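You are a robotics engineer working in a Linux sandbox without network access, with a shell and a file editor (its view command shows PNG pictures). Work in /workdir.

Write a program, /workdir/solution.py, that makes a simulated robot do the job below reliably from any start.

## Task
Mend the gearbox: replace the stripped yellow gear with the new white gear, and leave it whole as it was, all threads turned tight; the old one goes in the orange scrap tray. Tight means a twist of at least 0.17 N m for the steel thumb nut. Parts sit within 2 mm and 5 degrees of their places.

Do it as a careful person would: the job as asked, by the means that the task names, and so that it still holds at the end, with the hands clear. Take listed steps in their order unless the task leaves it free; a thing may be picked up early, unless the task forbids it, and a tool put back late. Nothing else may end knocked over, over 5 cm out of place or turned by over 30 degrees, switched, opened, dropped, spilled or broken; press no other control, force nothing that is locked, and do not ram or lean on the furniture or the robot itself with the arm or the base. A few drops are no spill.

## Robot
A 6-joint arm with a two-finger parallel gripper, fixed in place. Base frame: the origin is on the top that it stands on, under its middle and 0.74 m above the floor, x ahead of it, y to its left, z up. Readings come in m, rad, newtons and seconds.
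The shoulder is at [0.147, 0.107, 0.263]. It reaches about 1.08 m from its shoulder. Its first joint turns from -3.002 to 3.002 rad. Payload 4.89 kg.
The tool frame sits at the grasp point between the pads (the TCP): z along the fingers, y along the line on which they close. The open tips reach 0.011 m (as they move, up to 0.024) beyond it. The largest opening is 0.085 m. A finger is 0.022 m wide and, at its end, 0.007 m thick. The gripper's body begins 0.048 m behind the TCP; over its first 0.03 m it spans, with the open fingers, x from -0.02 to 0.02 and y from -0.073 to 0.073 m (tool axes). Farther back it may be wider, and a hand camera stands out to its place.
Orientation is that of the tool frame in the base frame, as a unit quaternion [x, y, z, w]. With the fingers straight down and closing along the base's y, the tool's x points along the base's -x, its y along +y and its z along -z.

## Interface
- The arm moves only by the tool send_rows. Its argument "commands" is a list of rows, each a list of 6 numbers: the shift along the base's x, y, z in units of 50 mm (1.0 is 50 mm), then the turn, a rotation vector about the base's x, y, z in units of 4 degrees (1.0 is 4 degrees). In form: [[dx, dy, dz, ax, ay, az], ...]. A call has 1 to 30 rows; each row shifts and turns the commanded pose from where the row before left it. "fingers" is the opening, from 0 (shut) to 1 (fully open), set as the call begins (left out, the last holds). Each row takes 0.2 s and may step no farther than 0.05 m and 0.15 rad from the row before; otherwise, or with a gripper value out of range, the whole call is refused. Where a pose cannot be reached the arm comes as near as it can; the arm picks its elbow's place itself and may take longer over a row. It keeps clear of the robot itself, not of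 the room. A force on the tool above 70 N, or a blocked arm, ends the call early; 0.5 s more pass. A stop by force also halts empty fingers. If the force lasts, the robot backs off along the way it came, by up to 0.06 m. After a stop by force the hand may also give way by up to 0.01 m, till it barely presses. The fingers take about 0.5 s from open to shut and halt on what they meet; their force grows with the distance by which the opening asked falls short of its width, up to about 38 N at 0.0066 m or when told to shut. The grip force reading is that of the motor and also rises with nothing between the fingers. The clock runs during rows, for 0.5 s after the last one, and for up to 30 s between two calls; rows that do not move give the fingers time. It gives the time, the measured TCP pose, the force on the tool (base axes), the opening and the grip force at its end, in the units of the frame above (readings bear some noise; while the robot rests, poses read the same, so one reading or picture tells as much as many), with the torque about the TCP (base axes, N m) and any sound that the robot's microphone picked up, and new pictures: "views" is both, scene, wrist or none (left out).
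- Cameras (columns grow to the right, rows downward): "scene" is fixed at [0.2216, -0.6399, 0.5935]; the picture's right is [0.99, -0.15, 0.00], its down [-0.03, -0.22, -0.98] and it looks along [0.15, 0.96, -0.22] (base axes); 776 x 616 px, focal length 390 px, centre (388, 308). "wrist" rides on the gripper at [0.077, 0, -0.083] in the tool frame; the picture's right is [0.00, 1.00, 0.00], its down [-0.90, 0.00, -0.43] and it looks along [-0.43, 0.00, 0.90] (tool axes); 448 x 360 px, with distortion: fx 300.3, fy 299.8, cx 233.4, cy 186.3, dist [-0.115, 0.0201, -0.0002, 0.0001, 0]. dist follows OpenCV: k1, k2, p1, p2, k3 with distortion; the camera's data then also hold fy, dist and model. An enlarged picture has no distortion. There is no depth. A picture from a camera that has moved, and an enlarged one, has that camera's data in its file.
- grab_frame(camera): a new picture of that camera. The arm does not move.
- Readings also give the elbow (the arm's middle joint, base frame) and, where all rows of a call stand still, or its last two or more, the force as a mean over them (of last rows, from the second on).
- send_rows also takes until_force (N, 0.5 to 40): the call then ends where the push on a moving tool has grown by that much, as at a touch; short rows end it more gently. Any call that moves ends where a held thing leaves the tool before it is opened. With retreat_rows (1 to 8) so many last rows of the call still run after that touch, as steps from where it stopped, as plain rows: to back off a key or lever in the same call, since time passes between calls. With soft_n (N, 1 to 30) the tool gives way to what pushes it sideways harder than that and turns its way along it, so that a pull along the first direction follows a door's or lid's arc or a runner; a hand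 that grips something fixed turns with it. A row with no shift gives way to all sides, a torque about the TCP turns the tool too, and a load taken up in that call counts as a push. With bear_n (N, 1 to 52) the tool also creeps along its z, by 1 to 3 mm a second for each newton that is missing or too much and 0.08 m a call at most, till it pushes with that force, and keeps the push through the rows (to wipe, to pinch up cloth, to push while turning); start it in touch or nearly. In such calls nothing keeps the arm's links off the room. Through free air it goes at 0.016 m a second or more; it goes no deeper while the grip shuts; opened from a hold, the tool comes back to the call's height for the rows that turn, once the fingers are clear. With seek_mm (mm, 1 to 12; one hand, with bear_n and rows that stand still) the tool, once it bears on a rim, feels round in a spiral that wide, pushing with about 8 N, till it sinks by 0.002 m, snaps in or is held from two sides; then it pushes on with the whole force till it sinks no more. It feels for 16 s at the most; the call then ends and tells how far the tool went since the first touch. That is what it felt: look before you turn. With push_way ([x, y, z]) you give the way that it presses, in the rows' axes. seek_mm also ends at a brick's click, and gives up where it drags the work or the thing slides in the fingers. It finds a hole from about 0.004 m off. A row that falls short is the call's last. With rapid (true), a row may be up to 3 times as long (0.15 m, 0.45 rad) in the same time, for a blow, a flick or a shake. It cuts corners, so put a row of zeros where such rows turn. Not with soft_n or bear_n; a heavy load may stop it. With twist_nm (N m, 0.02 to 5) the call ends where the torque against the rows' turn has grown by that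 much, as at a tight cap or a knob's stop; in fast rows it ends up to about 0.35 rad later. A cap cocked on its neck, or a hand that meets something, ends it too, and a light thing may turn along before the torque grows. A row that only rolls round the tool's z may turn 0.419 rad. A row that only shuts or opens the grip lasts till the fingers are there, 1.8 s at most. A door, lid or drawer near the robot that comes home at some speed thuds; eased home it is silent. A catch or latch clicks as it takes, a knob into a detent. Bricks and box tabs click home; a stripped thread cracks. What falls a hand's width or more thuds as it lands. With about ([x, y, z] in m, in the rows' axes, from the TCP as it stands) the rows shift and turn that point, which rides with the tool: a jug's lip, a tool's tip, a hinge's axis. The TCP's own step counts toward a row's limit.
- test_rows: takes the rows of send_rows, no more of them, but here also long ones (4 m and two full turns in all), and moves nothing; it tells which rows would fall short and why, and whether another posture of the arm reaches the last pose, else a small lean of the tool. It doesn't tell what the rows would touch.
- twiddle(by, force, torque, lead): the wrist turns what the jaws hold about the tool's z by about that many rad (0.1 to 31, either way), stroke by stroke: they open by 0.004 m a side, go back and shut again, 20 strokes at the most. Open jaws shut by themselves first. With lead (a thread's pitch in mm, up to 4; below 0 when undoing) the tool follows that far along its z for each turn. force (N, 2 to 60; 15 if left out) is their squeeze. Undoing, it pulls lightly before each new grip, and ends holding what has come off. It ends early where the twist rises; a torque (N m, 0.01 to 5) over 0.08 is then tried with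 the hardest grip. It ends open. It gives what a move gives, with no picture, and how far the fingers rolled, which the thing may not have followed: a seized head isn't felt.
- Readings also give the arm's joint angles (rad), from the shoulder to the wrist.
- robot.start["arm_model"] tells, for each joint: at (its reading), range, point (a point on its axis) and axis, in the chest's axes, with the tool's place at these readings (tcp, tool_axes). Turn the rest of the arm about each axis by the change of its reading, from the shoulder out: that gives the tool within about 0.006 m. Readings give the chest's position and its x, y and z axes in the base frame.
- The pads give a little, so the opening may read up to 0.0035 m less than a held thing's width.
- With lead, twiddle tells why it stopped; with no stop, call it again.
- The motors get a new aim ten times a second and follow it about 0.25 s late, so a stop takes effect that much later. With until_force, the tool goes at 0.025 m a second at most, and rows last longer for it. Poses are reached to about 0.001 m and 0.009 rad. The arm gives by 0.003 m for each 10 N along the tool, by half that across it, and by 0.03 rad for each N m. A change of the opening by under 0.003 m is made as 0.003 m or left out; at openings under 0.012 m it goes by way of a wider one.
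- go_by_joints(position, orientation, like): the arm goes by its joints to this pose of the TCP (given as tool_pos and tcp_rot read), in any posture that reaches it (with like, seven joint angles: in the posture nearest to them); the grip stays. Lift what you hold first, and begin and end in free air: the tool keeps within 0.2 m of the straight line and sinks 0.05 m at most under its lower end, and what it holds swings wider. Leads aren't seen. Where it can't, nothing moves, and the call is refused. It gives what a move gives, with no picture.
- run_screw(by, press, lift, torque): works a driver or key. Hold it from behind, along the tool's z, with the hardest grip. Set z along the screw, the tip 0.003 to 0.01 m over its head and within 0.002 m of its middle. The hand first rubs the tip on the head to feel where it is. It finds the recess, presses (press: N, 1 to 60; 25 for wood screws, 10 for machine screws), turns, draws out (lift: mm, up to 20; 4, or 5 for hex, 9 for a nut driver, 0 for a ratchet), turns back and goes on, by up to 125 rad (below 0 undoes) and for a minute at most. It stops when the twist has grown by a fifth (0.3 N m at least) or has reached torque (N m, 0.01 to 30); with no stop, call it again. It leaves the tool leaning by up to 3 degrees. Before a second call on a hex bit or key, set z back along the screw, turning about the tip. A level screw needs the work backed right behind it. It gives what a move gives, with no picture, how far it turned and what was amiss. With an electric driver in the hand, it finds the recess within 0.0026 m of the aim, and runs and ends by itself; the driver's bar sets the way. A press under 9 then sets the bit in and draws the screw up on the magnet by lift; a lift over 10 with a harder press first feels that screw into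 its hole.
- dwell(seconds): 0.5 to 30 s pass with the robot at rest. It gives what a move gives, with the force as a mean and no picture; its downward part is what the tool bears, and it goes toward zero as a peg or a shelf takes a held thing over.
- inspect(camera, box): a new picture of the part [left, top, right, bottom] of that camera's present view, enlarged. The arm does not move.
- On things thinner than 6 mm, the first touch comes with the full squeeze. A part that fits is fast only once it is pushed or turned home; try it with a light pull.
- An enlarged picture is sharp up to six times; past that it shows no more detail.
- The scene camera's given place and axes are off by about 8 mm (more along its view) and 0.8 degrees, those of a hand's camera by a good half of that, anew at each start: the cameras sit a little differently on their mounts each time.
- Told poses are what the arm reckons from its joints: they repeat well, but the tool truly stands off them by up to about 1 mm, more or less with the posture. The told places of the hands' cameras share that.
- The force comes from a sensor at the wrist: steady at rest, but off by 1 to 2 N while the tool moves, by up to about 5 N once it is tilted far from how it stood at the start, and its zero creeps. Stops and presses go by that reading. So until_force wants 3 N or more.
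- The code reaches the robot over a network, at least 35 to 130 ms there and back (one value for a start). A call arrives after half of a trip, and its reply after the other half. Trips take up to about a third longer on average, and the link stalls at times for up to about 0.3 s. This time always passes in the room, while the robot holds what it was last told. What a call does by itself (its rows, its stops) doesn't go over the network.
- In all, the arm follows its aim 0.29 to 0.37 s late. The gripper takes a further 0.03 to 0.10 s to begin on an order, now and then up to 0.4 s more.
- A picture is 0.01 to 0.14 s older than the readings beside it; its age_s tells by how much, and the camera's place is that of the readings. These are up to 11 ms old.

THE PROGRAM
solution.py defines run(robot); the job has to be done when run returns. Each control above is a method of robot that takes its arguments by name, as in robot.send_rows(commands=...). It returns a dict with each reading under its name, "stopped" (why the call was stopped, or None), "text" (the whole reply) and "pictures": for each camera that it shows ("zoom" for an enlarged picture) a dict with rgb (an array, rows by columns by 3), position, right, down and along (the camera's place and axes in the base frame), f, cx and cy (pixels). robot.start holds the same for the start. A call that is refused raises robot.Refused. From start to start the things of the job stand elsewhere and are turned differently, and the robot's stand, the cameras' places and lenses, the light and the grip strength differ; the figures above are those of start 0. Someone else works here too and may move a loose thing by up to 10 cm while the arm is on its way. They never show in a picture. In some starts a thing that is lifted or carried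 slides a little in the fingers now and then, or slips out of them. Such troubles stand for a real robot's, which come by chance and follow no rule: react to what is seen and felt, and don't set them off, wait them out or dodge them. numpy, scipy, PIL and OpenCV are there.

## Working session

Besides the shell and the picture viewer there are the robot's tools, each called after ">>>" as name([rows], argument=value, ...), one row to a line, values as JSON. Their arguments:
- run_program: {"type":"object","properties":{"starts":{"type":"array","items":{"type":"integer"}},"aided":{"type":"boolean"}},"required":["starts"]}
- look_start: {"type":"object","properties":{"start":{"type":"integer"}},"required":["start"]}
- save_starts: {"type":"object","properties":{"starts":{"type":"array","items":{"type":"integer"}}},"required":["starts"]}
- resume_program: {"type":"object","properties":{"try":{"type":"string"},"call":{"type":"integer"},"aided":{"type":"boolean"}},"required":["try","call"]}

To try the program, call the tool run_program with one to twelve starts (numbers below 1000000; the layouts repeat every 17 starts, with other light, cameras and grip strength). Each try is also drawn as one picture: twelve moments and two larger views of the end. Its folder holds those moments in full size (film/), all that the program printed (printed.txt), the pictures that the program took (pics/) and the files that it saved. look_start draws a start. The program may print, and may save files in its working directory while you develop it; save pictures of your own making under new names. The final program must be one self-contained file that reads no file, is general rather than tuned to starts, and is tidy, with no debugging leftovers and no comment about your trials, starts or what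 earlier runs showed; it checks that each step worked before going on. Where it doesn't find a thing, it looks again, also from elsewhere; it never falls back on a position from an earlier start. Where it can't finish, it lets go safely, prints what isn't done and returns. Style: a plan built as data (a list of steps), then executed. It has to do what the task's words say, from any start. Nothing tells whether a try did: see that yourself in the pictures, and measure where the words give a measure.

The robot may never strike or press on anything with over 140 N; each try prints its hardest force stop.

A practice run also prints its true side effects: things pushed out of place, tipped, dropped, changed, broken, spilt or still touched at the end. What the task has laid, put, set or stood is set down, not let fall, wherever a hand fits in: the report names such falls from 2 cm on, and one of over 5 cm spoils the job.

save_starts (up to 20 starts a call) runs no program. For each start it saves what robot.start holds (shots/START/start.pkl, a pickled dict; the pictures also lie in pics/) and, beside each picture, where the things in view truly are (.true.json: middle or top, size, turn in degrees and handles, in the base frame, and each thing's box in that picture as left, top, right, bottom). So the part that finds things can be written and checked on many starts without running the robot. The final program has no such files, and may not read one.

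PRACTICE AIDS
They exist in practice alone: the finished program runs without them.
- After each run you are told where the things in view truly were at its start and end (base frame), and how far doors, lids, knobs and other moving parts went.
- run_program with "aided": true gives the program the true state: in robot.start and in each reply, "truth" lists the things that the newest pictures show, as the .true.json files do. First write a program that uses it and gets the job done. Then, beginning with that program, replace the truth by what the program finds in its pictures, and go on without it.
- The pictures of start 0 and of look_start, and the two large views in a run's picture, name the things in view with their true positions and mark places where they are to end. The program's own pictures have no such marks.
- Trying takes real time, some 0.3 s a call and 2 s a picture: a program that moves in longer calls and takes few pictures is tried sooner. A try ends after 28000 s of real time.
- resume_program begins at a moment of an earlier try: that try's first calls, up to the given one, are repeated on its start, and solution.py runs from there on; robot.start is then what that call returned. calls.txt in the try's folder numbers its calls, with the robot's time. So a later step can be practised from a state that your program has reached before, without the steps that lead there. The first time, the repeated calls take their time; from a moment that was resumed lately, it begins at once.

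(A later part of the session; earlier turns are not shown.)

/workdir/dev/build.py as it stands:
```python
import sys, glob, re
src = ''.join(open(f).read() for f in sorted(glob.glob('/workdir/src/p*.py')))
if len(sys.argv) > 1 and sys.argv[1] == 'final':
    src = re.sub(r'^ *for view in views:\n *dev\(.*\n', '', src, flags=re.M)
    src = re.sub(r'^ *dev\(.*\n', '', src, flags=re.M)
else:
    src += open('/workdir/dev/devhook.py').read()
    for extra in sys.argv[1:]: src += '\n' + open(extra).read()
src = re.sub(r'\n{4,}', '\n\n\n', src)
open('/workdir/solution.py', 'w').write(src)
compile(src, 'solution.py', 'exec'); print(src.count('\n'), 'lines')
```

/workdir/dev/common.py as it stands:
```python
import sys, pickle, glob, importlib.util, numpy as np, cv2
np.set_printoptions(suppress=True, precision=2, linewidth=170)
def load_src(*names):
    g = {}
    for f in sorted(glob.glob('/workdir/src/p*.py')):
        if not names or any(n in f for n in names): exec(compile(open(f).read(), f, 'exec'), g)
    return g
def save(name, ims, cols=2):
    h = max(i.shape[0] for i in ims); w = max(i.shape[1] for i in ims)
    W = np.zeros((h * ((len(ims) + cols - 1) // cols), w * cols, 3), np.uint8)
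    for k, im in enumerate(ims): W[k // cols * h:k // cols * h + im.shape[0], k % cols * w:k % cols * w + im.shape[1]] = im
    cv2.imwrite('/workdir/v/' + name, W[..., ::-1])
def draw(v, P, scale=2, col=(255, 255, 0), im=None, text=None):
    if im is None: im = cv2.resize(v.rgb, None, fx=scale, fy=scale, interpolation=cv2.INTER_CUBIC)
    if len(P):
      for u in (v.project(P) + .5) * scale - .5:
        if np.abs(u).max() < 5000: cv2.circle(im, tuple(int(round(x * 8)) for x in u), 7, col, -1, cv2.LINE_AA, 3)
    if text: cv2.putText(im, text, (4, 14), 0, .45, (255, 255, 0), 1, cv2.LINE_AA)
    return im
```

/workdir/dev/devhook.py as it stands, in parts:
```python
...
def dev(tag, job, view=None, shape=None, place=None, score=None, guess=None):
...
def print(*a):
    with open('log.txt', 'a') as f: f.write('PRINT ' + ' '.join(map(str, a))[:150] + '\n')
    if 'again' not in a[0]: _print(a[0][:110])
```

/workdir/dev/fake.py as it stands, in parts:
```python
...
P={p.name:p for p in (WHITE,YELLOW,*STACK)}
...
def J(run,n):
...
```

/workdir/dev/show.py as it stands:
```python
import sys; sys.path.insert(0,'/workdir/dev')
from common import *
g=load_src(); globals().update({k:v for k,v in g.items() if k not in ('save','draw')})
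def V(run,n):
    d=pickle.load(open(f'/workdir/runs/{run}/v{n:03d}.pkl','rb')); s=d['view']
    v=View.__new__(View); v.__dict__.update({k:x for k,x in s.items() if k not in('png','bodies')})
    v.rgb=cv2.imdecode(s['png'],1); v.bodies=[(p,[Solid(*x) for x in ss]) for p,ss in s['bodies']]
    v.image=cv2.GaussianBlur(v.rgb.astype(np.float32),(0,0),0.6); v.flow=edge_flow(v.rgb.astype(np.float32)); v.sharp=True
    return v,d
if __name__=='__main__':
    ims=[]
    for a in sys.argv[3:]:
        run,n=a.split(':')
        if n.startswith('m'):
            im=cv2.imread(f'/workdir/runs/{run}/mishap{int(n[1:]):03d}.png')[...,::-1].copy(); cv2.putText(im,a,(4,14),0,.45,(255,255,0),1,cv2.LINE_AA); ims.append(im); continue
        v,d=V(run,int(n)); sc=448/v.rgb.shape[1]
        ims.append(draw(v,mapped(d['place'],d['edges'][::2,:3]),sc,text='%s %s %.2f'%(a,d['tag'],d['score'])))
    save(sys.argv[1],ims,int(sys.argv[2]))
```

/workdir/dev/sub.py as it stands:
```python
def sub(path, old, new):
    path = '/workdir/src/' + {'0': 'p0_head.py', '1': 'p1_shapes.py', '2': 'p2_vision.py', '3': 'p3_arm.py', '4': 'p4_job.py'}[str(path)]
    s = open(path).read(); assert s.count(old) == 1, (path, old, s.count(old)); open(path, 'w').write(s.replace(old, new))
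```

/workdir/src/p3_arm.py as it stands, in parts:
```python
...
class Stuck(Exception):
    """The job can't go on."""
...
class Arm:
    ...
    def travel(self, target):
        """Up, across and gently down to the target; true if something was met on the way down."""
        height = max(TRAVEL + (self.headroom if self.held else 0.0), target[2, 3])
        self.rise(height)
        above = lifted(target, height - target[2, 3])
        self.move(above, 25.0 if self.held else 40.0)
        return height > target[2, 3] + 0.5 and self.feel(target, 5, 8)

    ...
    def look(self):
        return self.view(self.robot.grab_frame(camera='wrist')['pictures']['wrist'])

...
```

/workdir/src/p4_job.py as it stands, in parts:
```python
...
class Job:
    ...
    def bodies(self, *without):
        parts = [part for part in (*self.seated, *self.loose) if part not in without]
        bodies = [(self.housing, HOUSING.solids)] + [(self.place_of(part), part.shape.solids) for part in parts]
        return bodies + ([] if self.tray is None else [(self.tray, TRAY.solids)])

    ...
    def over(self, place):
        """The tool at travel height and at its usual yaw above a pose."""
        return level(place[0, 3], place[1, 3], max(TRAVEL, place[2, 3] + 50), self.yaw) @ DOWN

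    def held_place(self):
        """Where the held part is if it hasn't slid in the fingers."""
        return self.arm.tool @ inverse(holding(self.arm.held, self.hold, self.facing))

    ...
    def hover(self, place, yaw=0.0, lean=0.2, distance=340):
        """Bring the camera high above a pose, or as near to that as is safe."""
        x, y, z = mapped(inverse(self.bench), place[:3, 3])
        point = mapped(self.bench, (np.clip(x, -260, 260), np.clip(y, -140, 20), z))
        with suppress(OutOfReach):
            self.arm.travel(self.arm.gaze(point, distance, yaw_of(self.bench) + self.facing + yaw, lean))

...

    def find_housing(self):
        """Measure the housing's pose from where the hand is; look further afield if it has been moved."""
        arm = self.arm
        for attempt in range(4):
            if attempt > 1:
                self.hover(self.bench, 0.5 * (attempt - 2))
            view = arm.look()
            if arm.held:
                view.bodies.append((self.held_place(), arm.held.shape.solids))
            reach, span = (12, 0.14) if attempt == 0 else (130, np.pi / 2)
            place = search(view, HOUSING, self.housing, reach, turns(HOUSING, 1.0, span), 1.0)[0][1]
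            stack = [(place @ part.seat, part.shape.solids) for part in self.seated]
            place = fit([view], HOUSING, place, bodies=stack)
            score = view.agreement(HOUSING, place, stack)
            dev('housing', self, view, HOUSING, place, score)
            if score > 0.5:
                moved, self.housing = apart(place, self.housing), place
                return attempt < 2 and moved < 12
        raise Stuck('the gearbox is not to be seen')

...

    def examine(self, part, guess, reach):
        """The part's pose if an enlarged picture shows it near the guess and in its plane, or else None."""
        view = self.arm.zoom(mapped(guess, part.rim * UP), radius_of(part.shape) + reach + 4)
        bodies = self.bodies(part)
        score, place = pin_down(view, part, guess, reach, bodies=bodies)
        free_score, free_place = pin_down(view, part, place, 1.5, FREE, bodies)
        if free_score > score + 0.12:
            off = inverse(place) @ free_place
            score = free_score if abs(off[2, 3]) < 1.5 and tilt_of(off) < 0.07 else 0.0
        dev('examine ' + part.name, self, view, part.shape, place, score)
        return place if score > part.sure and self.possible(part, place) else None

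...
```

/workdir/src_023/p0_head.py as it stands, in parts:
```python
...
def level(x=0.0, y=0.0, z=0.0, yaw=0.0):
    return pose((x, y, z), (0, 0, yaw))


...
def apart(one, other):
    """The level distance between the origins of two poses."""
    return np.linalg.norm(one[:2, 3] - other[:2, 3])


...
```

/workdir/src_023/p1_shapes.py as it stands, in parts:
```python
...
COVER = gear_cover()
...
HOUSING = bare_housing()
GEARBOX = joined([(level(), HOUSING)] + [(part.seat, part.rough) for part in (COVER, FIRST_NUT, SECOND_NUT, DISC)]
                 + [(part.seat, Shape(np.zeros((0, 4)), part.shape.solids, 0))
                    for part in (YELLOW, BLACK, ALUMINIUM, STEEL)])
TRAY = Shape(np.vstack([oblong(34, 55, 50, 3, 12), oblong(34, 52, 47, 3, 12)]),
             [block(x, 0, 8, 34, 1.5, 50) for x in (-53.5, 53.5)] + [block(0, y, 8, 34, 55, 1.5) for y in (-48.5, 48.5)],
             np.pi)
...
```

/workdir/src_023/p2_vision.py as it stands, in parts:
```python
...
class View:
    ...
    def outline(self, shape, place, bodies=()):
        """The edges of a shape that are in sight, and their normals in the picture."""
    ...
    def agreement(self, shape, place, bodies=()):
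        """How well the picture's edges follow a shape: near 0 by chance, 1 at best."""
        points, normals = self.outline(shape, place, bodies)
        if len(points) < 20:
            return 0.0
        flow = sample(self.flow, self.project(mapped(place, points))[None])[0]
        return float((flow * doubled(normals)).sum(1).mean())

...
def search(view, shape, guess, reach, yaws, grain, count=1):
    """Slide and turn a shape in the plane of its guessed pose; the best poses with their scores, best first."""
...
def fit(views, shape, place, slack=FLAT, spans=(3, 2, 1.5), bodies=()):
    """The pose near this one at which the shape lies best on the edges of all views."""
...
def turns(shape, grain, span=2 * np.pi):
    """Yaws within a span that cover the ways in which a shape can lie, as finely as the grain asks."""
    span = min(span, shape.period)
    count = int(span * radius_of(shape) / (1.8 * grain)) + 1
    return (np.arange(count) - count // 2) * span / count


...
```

View /workdir/runs/028_start265/film.png

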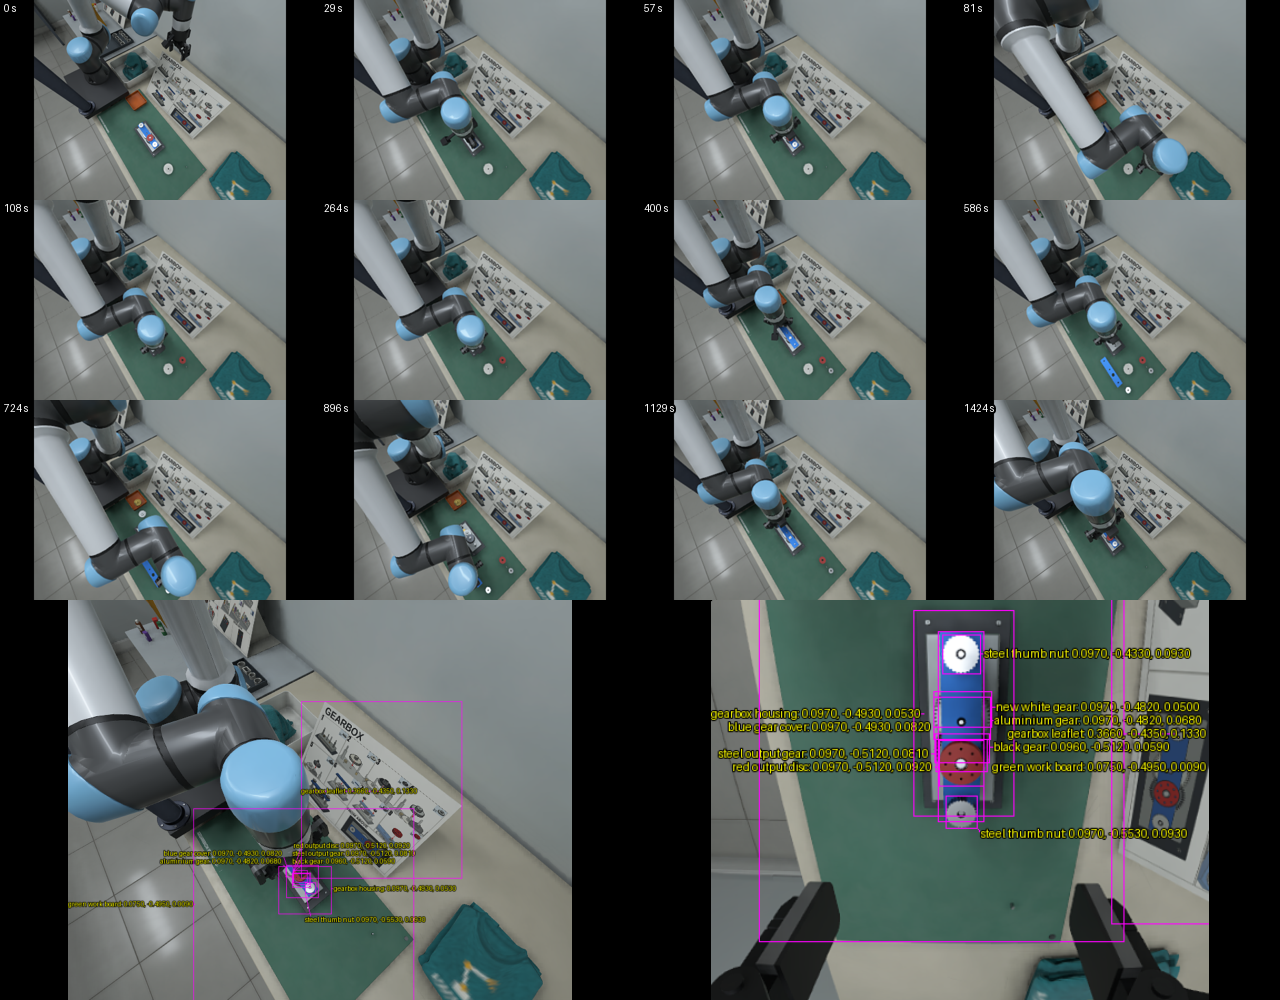

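```bash
cd /workdir && awk '/step put the black/,/step put the first/' runs/028_start316/log.txt | cut -c1-175
```

```text
 795.3 step put the black gear on
 800.6 examine black gear #46 s=0.83 at [164.8 -635.0 8.4] yaw -90.7 tilt 0.0
 800.6 grip [0. 0. 2.] opening 59 room 8.0 tcp [165.3 -635.1 136.6] yaw -90.5 lean [-0.00 0.00] F [0.7 0.1 0.9] M [-0.03 0.09 0.02] w 58.8 ff 0  
 814.3 gripped black gear tcp [165.0 -635.4 31.8] yaw -90.5 lean [-0.00 0.00] F [0.1 -0.4 -0.4] M [0.07 0.01 0.02] w 45.2 ff 38  
PRINT the black gear slipped out of the fingers; trying again
 817.0 mishap tcp [165.1 -634.9 121.0] yaw -90.5 lean [0.00 0.16] F [0.2 0.0 -0.4] M [0.00 0.01 0.00] w 0.0 ff 31 stopped in row 11: the held thing left the tool; the commande
        truth black gear [0.165, -0.635, 0.017] -69.0 0
 825.2 examine black gear #48 s=0.83 at [165.1 -635.0 8.4] yaw -93.4 tilt 0.0
 825.2 grip [0. 0. 2.] opening 59 room 8.0 tcp [164.9 -635.1 136.9] yaw -90.5 lean [0.00 0.16] F [0.1 -1.0 -0.4] M [0.15 0.01 0.03] w 51.6 ff 0  
 839.2 gripped black gear tcp [165.0 -635.2 31.6] yaw -90.5 lean [-0.08 0.08] F [1.0 -1.1 0.2] M [0.16 0.15 0.02] w 45.2 ff 38  
 845.7 housing #49 s=0.67 at [95.5 -493.5 0.4] yaw -90.5 tilt 0.0
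 847.9 in hand black gear #50 s=0.76 at [95.5 -511.9 113.9] yaw -93.3 tilt 0.5 rel [0.22 0.04 23.60][0.5 0.1]
 858.5 push 0 -0.3 black gear tcp [95.3 -512.7 73.7] yaw -87.9 lean [-0.08 0.08] F [0.0 -1.0 1.4] M [0.11 0.01 0.02] w 45.2 ff 39 stopped in row 21: the force on the tool chan
 863.6 housing #51 s=0.71 at [95.6 -493.7 0.4] yaw -90.5 tilt 0.0
 865.5 examine black gear #52 s=0.73 at [95.5 -512.3 50.4] yaw -90.6 tilt 0.0
 865.5 step put the aluminium gear on
 871.0 examine aluminium gear #53 s=0.99 at [145.3 -354.6 8.4] yaw -91.0 tilt 0.0
 871.0 grip [0. 0. 2.] opening 57 room 8.0 tcp [145.0 -354.8 136.9] yaw -90.5 lean [-0.08 0.08] F [0.3 -0.8 -0.1] M [0.12 0.03 0.01] w 56.8 ff 0  
 885.1 gripped aluminium gear tcp [145.3 -355.0 31.5] yaw -90.5 lean [-0.08 0.08] F [-0.1 -0.3 0.8] M [0.05 -0.01 0.02] w 43.2 ff 39  
 891.4 housing #54 s=0.70 at [95.9 -493.8 0.4] yaw -90.4 tilt 0.0
 893.5 in hand aluminium gear #55 s=0.89 at [95.5 -483.4 112.8] yaw -91.0 tilt 0.2 rel [-0.52 0.42 23.56][0.4 0.1]
 902.4 push 0 -0.6 aluminium gear tcp [95.6 -482.6 82.4] yaw -90.1 lean [-0.08 -0.08] F [0.0 -0.4 1.3] M [0.02 0.01 0.02] w 43.2 ff 39 stopped in row 14: the force on the tool
 907.3 housing #56 s=0.67 at [95.8 -494.0 0.4] yaw -90.5 tilt 0.0
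 909.4 examine aluminium gear #57 s=0.94 at [95.8 -482.2 59.4] yaw -90.5 tilt 0.0
 909.4 step put the steel gear on
 915.0 examine steel gear #58 s=0.92 at [94.0 -744.0 8.4] yaw -90.9 tilt 0.0
 915.0 grip [0. 0. 2.] opening 53 room 8.0 tcp [94.7 -744.0 137.0] yaw -90.6 lean [-0.08 -0.08] F [0.3 -0.6 0.1] M [0.10 0.04 0.00] w 55.6 ff 0  
PRINT the fingers missed the steel gear; trying again
 929.0 mishap tcp [94.0 -744.1 31.9] yaw -90.6 lean [-0.16 0.00] F [0.8 0.5 2.2] M [-0.03 0.06 0.01] w 0.0 ff 29  
        truth steel output gear [0.121, -0.67, 0.021] -86.0 0
 937.5 examine steel gear #60 s=0.01 at [103.7 -748.2 8.4] yaw -87.6 tilt 0.0
 941.0 housing #61 s=0.74 at [95.7 -493.6 0.4] yaw -90.5 tilt 0.0
 943.0 examine steel gear #62 s=0.02 at [99.1 -511.8 68.4] yaw -90.7 tilt 0.0
 948.5 spots steel gear #63 s=0.00 at [121.6 -668.4 8.0] yaw 0.0 tilt 0.0
 948.5 examine steel gear #64 s=0.98 at [120.9 -669.3 8.0] yaw 3.1 tilt 0.0
 956.7 examine steel gear #65 s=0.92 at [121.2 -669.9 8.0] yaw 3.1 tilt 0.0
 956.7 grip [0. 0. 2.] opening 53 room 8.0 tcp [120.9 -669.9 137.6] yaw -0.6 lean [-0.00 -0.23] F [0.4 -1.1 0.2] M [0.16 0.05 0.01] w 44.8 ff 0  
 971.0 gripped steel gear tcp [120.8 -670.2 32.0] yaw -0.7 lean [-0.00 -0.23] F [0.0 -0.3 0.8] M [0.07 0.02 0.01] w 38.8 ff 39  
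 978.7 housing #66 s=0.69 at [95.7 -493.6 0.4] yaw -90.4 tilt 0.0
 981.0 in hand steel gear #67 s=0.74 at [96.2 -512.4 113.0] yaw -86.3 tilt 0.3 rel [-0.46 0.08 24.16][0.2 0.3]
 989.6 push 0 -0.4 steel gear tcp [95.7 -512.7 92.2] yaw -94.3 lean [0.32 -0.17] F [-0.8 -1.5 1.0] M [0.10 -0.12 0.01] w 38.8 ff 38 stopped in row 12: the force on the tool ch
 994.5 housing #68 s=0.64 at [95.7 -493.4 0.4] yaw -90.5 tilt 0.0
 996.6 examine steel gear #69 s=0.80 at [95.3 -512.5 68.4] yaw -90.3 tilt 0.0
 996.6 step put the blue cover on
1000.6 examine blue cover #70 s=0.98 at [-5.3 -633.9 8.4] yaw -90.5 tilt 0.0
1000.6 grip [0. 0. 2.] opening 44 room 8.0 tcp [-5.9 -633.2 136.3] yaw -90.5 lean [0.24 0.24] F [0.3 -0.4 0.4] M [0.07 0.04 0.02] w 51.2 ff 0  
1013.8 gripped blue cover tcp [-5.6 -634.3 33.2] yaw -90.5 lean [-0.16 0.32] F [0.3 -0.2 1.3] M [0.04 0.04 0.03] w 30.0 ff 39  
1020.6 housing #71 s=0.69 at [95.5 -502.9 0.4] yaw -90.7 tilt 0.0
1022.9 in hand blue cover #72 s=0.93 at [95.3 -502.8 110.3] yaw -90.6 tilt 1.1 rel [0.21 0.28 26.71][0.9 0.1]
1027.9 push 0 18.8 blue cover tcp [95.0 -503.2 123.9] yaw -90.5 lean [0.16 -0.00] F [-0.1 -0.8 1.0] M [0.04 -0.01 0.02] w 30.0 ff 39 stopped in row 12: the force on the tool c
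1033.7 push 1 18.5 blue cover tcp [95.3 -503.6 123.6] yaw -90.5 lean [-0.32 0.00] F [0.3 -0.8 1.2] M [0.00 0.07 0.03] w 30.0 ff 39 stopped in row 4: the force on the tool chan
1039.1 push 2 18.5 blue cover tcp [94.8 -503.4 123.6] yaw -90.5 lean [-0.32 0.00] F [0.3 -1.3 1.0] M [0.23 0.05 0.02] w 30.0 ff 38 stopped in row 2: the force on the tool chan
1044.6 push 3 18.4 blue cover tcp [95.5 -503.1 123.5] yaw -90.5 lean [-0.32 0.00] F [-0.2 -0.7 1.0] M [0.18 -0.01 0.03] w 30.0 ff 39 stopped in row 2: the force on the tool ch
1050.3 push 4 18.4 blue cover tcp [95.2 -503.2 123.5] yaw -90.6 lean [-0.24 0.08] F [-0.5 -0.7 0.4] M [0.14 -0.07 0.01] w 30.0 ff 38 stopped in row 3: the force on the tool ch
1053.2 housing #73 s=0.84 at [95.9 -493.7 0.4] yaw -90.4 tilt 0.0
1055.4 in hand blue cover #74 s=0.93 at [95.4 -493.1 110.5] yaw -90.8 tilt 0.3 rel [0.39 -0.06 26.29][0.3 -0.1]
1063.5 push 0 9.0 blue cover tcp [96.1 -494.4 113.7] yaw -90.0 lean [0.16 -0.00] F [-0.8 -0.4 0.4] M [0.09 -0.10 0.03] w 30.0 ff 39 stopped in row 9: the force on the tool cha
1070.7 push 1 0.0 blue cover tcp [96.3 -494.7 104.7] yaw -90.0 lean [0.16 -0.00] F [0.2 -1.1 0.1] M [0.18 0.04 0.01] w 30.0 ff 38 stopped in row 11: the force on the tool chan
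1075.4 housing #75 s=0.65 at [95.6 -493.7 0.4] yaw -90.5 tilt 0.0
1077.4 examine blue cover #76 s=0.91 at [96.3 -494.3 78.4] yaw -90.3 tilt 0.0
1077.4 step put the first thumb nut on
```

```bash
cd /workdir && python dev/show.py h.png 3 028_start316:71 028_start316:73 028_start316:72 && cat > /tmp/t.py <<'EOF'
import sys; sys.path.insert(0,'/workdir/dev')
from fake import *
import glob,re
j,v,d=J('028_start316',71)
def sc(p):
    st=[(p@x.seat,x.shape.solids) for x in j.seated]; q=fit([v],HOUSING,p,bodies=st); return q[:3,3].round(1), round(v.agreement(HOUSING,q,st),2)
print(sc(j.housing), sc(d['place']))
print([(round(s,2),p[:3,3].round()) for s,p in search(v,HOUSING,j.housing,12,turns(HOUSING,1.0,0.14),1.0,3)])
# how often does a housing measurement jump?
for f in sorted(glob.glob('/workdir/runs/02[1-8]*/log.txt')):
    h=[(m[0],float(m[1]),np.array(m[2].split(),float)) for m in re.findall(r'housing #(\d+) s=(\S+) at \[(.*?)\]',open(f).read())]
    big=[(b[0],b[1],round(float(np.linalg.norm(b[2]-a[2])),1)) for a,b in zip(h,h[1:]) if np.linalg.norm(b[2]-a[2])>1.6]
    if h: print(f.split('/')[-2],len(h),'min s %.2f'%min(x[1] for x in h),big)
EOF
python /tmp/t.py
```

```text
(array([  95.7, -494. ,    0.4]), 0.7) (array([  95.5, -503.9,    0.4]), 0.65)
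[(0.28, array([  96., -500.,    0.])), (0.25, array([  95., -485.,    0.])), (0.19, array([ 104., -492.,    0.]))]
021_start201 36 min s 0.71 []
021_start202 37 min s 0.68 []
021_start203 37 min s 0.65 []
021_start204 36 min s 0.68 []
021_start205 36 min s 0.65 []
021_start206 37 min s 0.60 []
021_start207 36 min s 0.67 []
021_start208 39 min s 0.67 []
021_start209 36 min s 0.68 []
021_start214 14 min s 0.67 []
023_start220 48 min s 0.65 []
023_start221 41 min s 0.70 []
023_start222 28 min s 0.61 []
023_start223 43 min s 0.66 []
023_start224 34 min s 0.66 []
023_start225 39 min s 0.65 []
023_start231 2 min s 0.76 []
023_start248 18 min s 0.76 []
025_start224 9 min s 0.70 []
027_start224 2 min s 0.68 []
028_start265 36 min s 0.68 []
028_start282 41 min s 0.06 [('62', 0.41, 6.8), ('64', 0.54, 134.5), ('65', 0.06, 10.5), ('66', 0.67, 117.6)]
028_start299 36 min s 0.70 []
028_start316 38 min s 0.64 [('71', 0.69, 9.5), ('73', 0.84, 9.2)]
```

View /workdir/v/h.png

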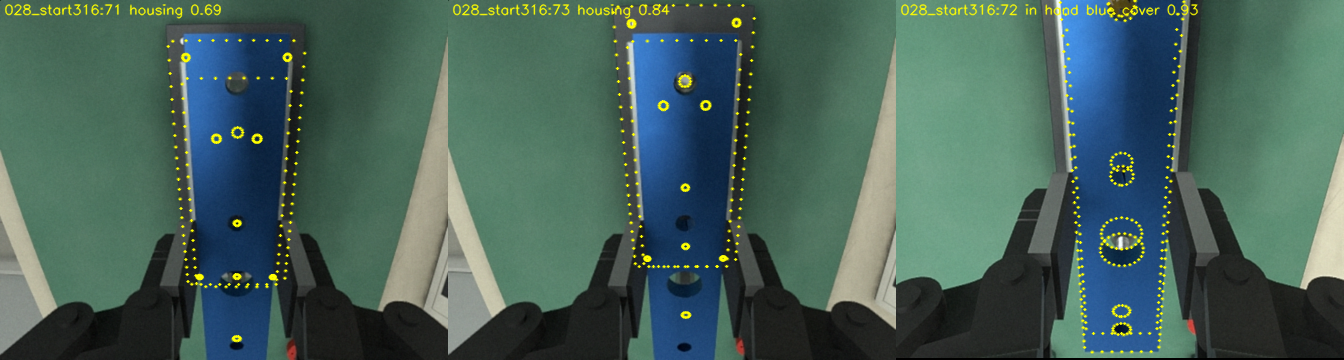

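```bash
cd /workdir && awk '/step put the blue/,/step put the first/' runs/028_start282/log.txt | cut -c1-175; python dev/show.py h.png 3 028_start282:62 028_start282:63 028_start282:64 028_start282:65 028_start282:66 028_start282:67
```

```text
 921.9 step put the blue cover on
 926.0 examine blue cover #61 s=0.95 at [-4.6 -635.2 8.2] yaw -89.7 tilt 0.0
 926.0 grip [0. 0. 2.] opening 44 room 8.0 tcp [-5.3 -635.1 137.1] yaw -89.8 lean [0.16 0.00] F [0.8 0.3 0.0] M [-0.03 0.12 0.01] w 50.8 ff 0  
 938.8 gripped blue cover tcp [-4.9 -635.0 33.5] yaw -89.8 lean [0.08 0.08] F [0.1 0.0 1.1] M [0.14 0.01 0.00] w 30.0 ff 44  
 945.5 housing #62 s=0.41 at [94.9 -487.8 0.2] yaw -90.0 tilt 0.0
 945.5 housing #63 s=0.38 at [94.8 -487.3 0.2] yaw -90.0 tilt 0.0
 960.9 housing #64 s=0.54 at [90.5 -621.7 0.2] yaw -88.2 tilt 0.0
 973.6 housing #65 s=0.06 at [86.9 -611.8 0.2] yaw -89.5 tilt 0.0
 973.6 housing #66 s=0.67 at [95.1 -494.5 0.2] yaw -90.0 tilt 0.0
 990.1 housing #67 s=0.58 at [95.2 -494.3 0.2] yaw -89.5 tilt 0.0
 992.1 in hand blue cover #68 s=0.88 at [95.0 -495.0 111.5] yaw -89.8 tilt 0.4 rel [-0.45 -0.30 25.81][0.0 -0.1]
1002.3 push 0 -0.4 blue cover tcp [95.5 -493.6 103.6] yaw -89.8 lean [-0.32 0.16] F [0.3 1.0 2.1] M [0.02 0.04 0.02] w 30.0 ff 44 stopped in row 19: the force on the tool chan
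1006.9 housing #69 s=0.58 at [94.6 -494.4 0.2] yaw -89.8 tilt 0.0
1008.9 examine blue cover #70 s=0.86 at [95.2 -493.8 78.2] yaw -89.8 tilt 0.0
1008.9 step put the first thumb nut on
```

View /workdir/v/h.png

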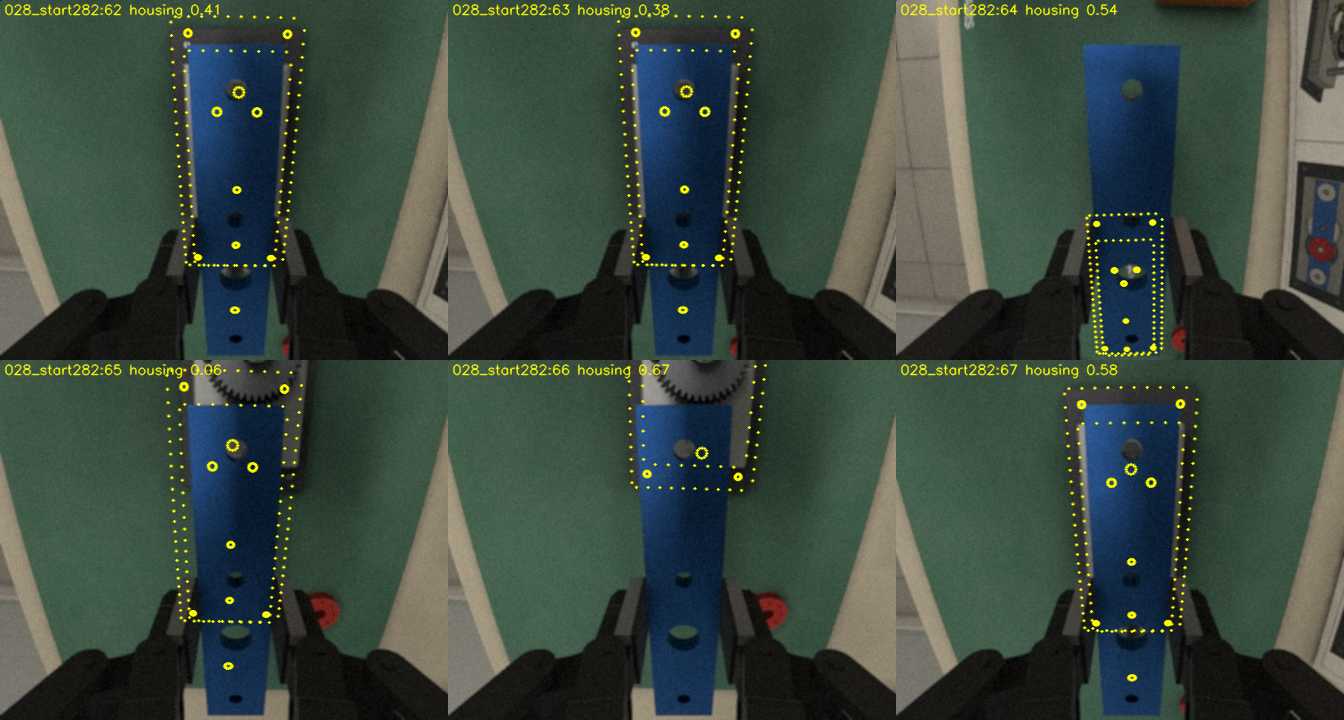

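```bash
cd /workdir && PYTHONPATH=dev python - <<'EOF'
from sub import sub
s=open('src/p4_job.py').read()
a=s.index("    def find_housing("); b=s.index("    def examine(")
s=s[:a]+'''    def fit_housing(self, view, guess):
        """The score and exact pose of the housing near a guess."""
        stack = [(guess @ part.seat, part.shape.solids) for part in self.seated]
        place = fit([view], HOUSING, guess, bodies=stack)
        return view.agreement(HOUSING, place, stack), place

    def find_housing(self):
        """Measure the housing's pose; false if it had been moved, or had to be looked for from further off."""
        arm = self.arm
        for attempt in range(4):
            if attempt > 1:
                self.hover(self.bench @ level(0, -90), attempt - 2.0)
            view = arm.look()
            if arm.held:
                view.bodies.append((self.held_place(), arm.held.shape.solids))
            reach, span = (12, 0.14) if attempt == 0 else (130, np.pi / 2)
            guesses = [place for _, place in search(view, HOUSING, self.housing, reach, turns(HOUSING, 1, span), 1, 3)]
            score, place = max((self.fit_housing(view, guess) for guess in [self.housing, *guesses]), key=first)
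            dev('housing', self, view, HOUSING, place, score)
            if score > 0.5:
                moved, self.housing = apart(place, self.housing), place
                return attempt < 2 and moved < 5
        raise Stuck('the gearbox is not to be seen')

    def come_over(self, part):
        """Bring the hand above a part's seat, measuring the housing on the way from where its near end is in sight."""
        ahead = np.cos(self.facing)
        station = level(ahead * min(ahead * part.seat[0, 3], -11), 60 if self.arm.held is COVER else 0)
        for _ in range(4):
            self.arm.travel(self.over(self.housing @ station))
            if self.find_housing():
                return self.arm.travel(self.over(self.housing @ part.seat))
        raise Stuck('the gearbox does not stay in one place')

'''+s[b:]
open('src/p4_job.py','w').write(s)
sub(2,"""        if len(points) < 20:
            return 0.0
        flow =""","""        if len(points) < max(20, len(shape.edges) / 16):
            return 0.0
        flow =""")
EOF
cat > /tmp/t.py <<'EOF'
import sys; sys.path.insert(0,'/workdir/dev')
from fake import *
import glob,re,collections
print({p.name:len(p.shape.edges) for p in P.values()}, len(HOUSING.edges), len(GEARBOX.edges), len(TRAY.edges))
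share=collections.defaultdict(list); dd=[]
for run in ['021_start206','028_start282','028_start316','023_start222']:
    for f in sorted(glob.glob(f'/workdir/runs/{run}/v*.pkl')):
        n=int(f[-7:-4]); v,d=V(run,n)
        if d['score']<0.5 or d['tag'].split()[0] not in('housing','examine','in'): continue
        j,v,d=J(run,n)
        if d['tag']=='housing':
            st=[(d['place']@x.seat,x.shape.solids) for x in j.seated]; k=len(v.outline(HOUSING,d['place'],st)[0]); share['housing'].append((k,run[-3:],n))
            t=time.time(); gs=[p for _,p in search(v,HOUSING,j.housing,12,turns(HOUSING,1,.14),1,3)]
            s,p=max((j.fit_housing(v,x) for x in [j.housing,*gs]),key=first); dd.append((round(apart(p,d['place']),2),run[-3:],n,round(time.time()-t,2)))
        else:
            part=[p for p in P.values() if p.name in d['tag']][0]
            share[d['tag'][:4]+part.name].append((round(len(v.outline(part.shape,d['place'],j.bodies(part) if 'exam' in d['tag'] else ())[0])/len(part.shape.edges),2),run[-3:],n))
for k,x in share.items(): print(k,sorted(x)[:(5 if k=='housing' else 1)])
print(sorted(dd)[::-1][:8])
EOF
python /tmp/t.py
```

```text
{'white gear': 560, 'yellow gear': 560, 'black gear': 540, 'aluminium gear': 520, 'steel gear': 515, 'blue cover': 626, 'first thumb nut': 268, 'second thumb nut': 268, 'red disc': 394} 514 1204 268
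examwhite gear [(0.45, '222', 96)]
housing [(51, '282', 64), (95, '282', 66), (132, '316', 71), (160, '282', 72), (167, '316', 78)]
examred disc [(0.5, '206', 10)]
examsecond thumb nut [(0.5, '206', 13)]
examfirst thumb nut [(0.5, '206', 19)]
examblue cover [(0.4, '316', 76)]
examsteel gear [(0.49, '206', 28)]
examaluminium gear [(0.46, '206', 31)]
examblack gear [(0.44, '222', 37)]
examyellow gear [(0.45, '222', 68)]
in hwhite gear [(0.42, '206', 43)]
in hblack gear [(0.42, '222', 99)]
in haluminium gear [(0.43, '206', 60)]
in hsteel gear [(0.4, '316', 67)]
in hblue cover [(0.35, '206', 70)]
in hfirst thumb nut [(0.42, '206', 75)]
in hsecond thumb nut [(0.43, '282', 81)]
in hred disc [(0.47, '206', 91)]
[(np.float64(139.16), '282', 64, 0.55), (np.float64(117.95), '282', 66, 0.45), (np.float64(8.95), '316', 71, 0.66), (np.float64(0.03), '316', 68, 0.67), (np.float64(0.02), '282', 83, 0.46), (np.float64(0.01), '316', 78, 0.62), (np.float64(0.01), '316', 49, 0.74), (np.float64(0.01), '316', 24, 0.65)]
```

```bash
cd /workdir && PYTHONPATH=dev python - <<'EOF'
from sub import sub
sub(2,"""        if len(points) < max(20, len(shape.edges) / 16):
            return 0.0
        flow =""","""        if len(points) < 20:
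            return 0.0
        flow =""")
sub(4,'''        """The score and exact pose of the housing near a guess."""''','''        """The score and exact pose of the housing near a guess; the score is less if little of it is in sight."""''')
sub(4,"""        return view.agreement(HOUSING, place, stack), place
""","""        in_sight = len(view.outline(HOUSING, place, stack)[0])
        return view.agreement(HOUSING, place, stack) * min(1.0, in_sight / 120), place
""")
EOF
python dev/build.py
```

```text
1543 lines
```

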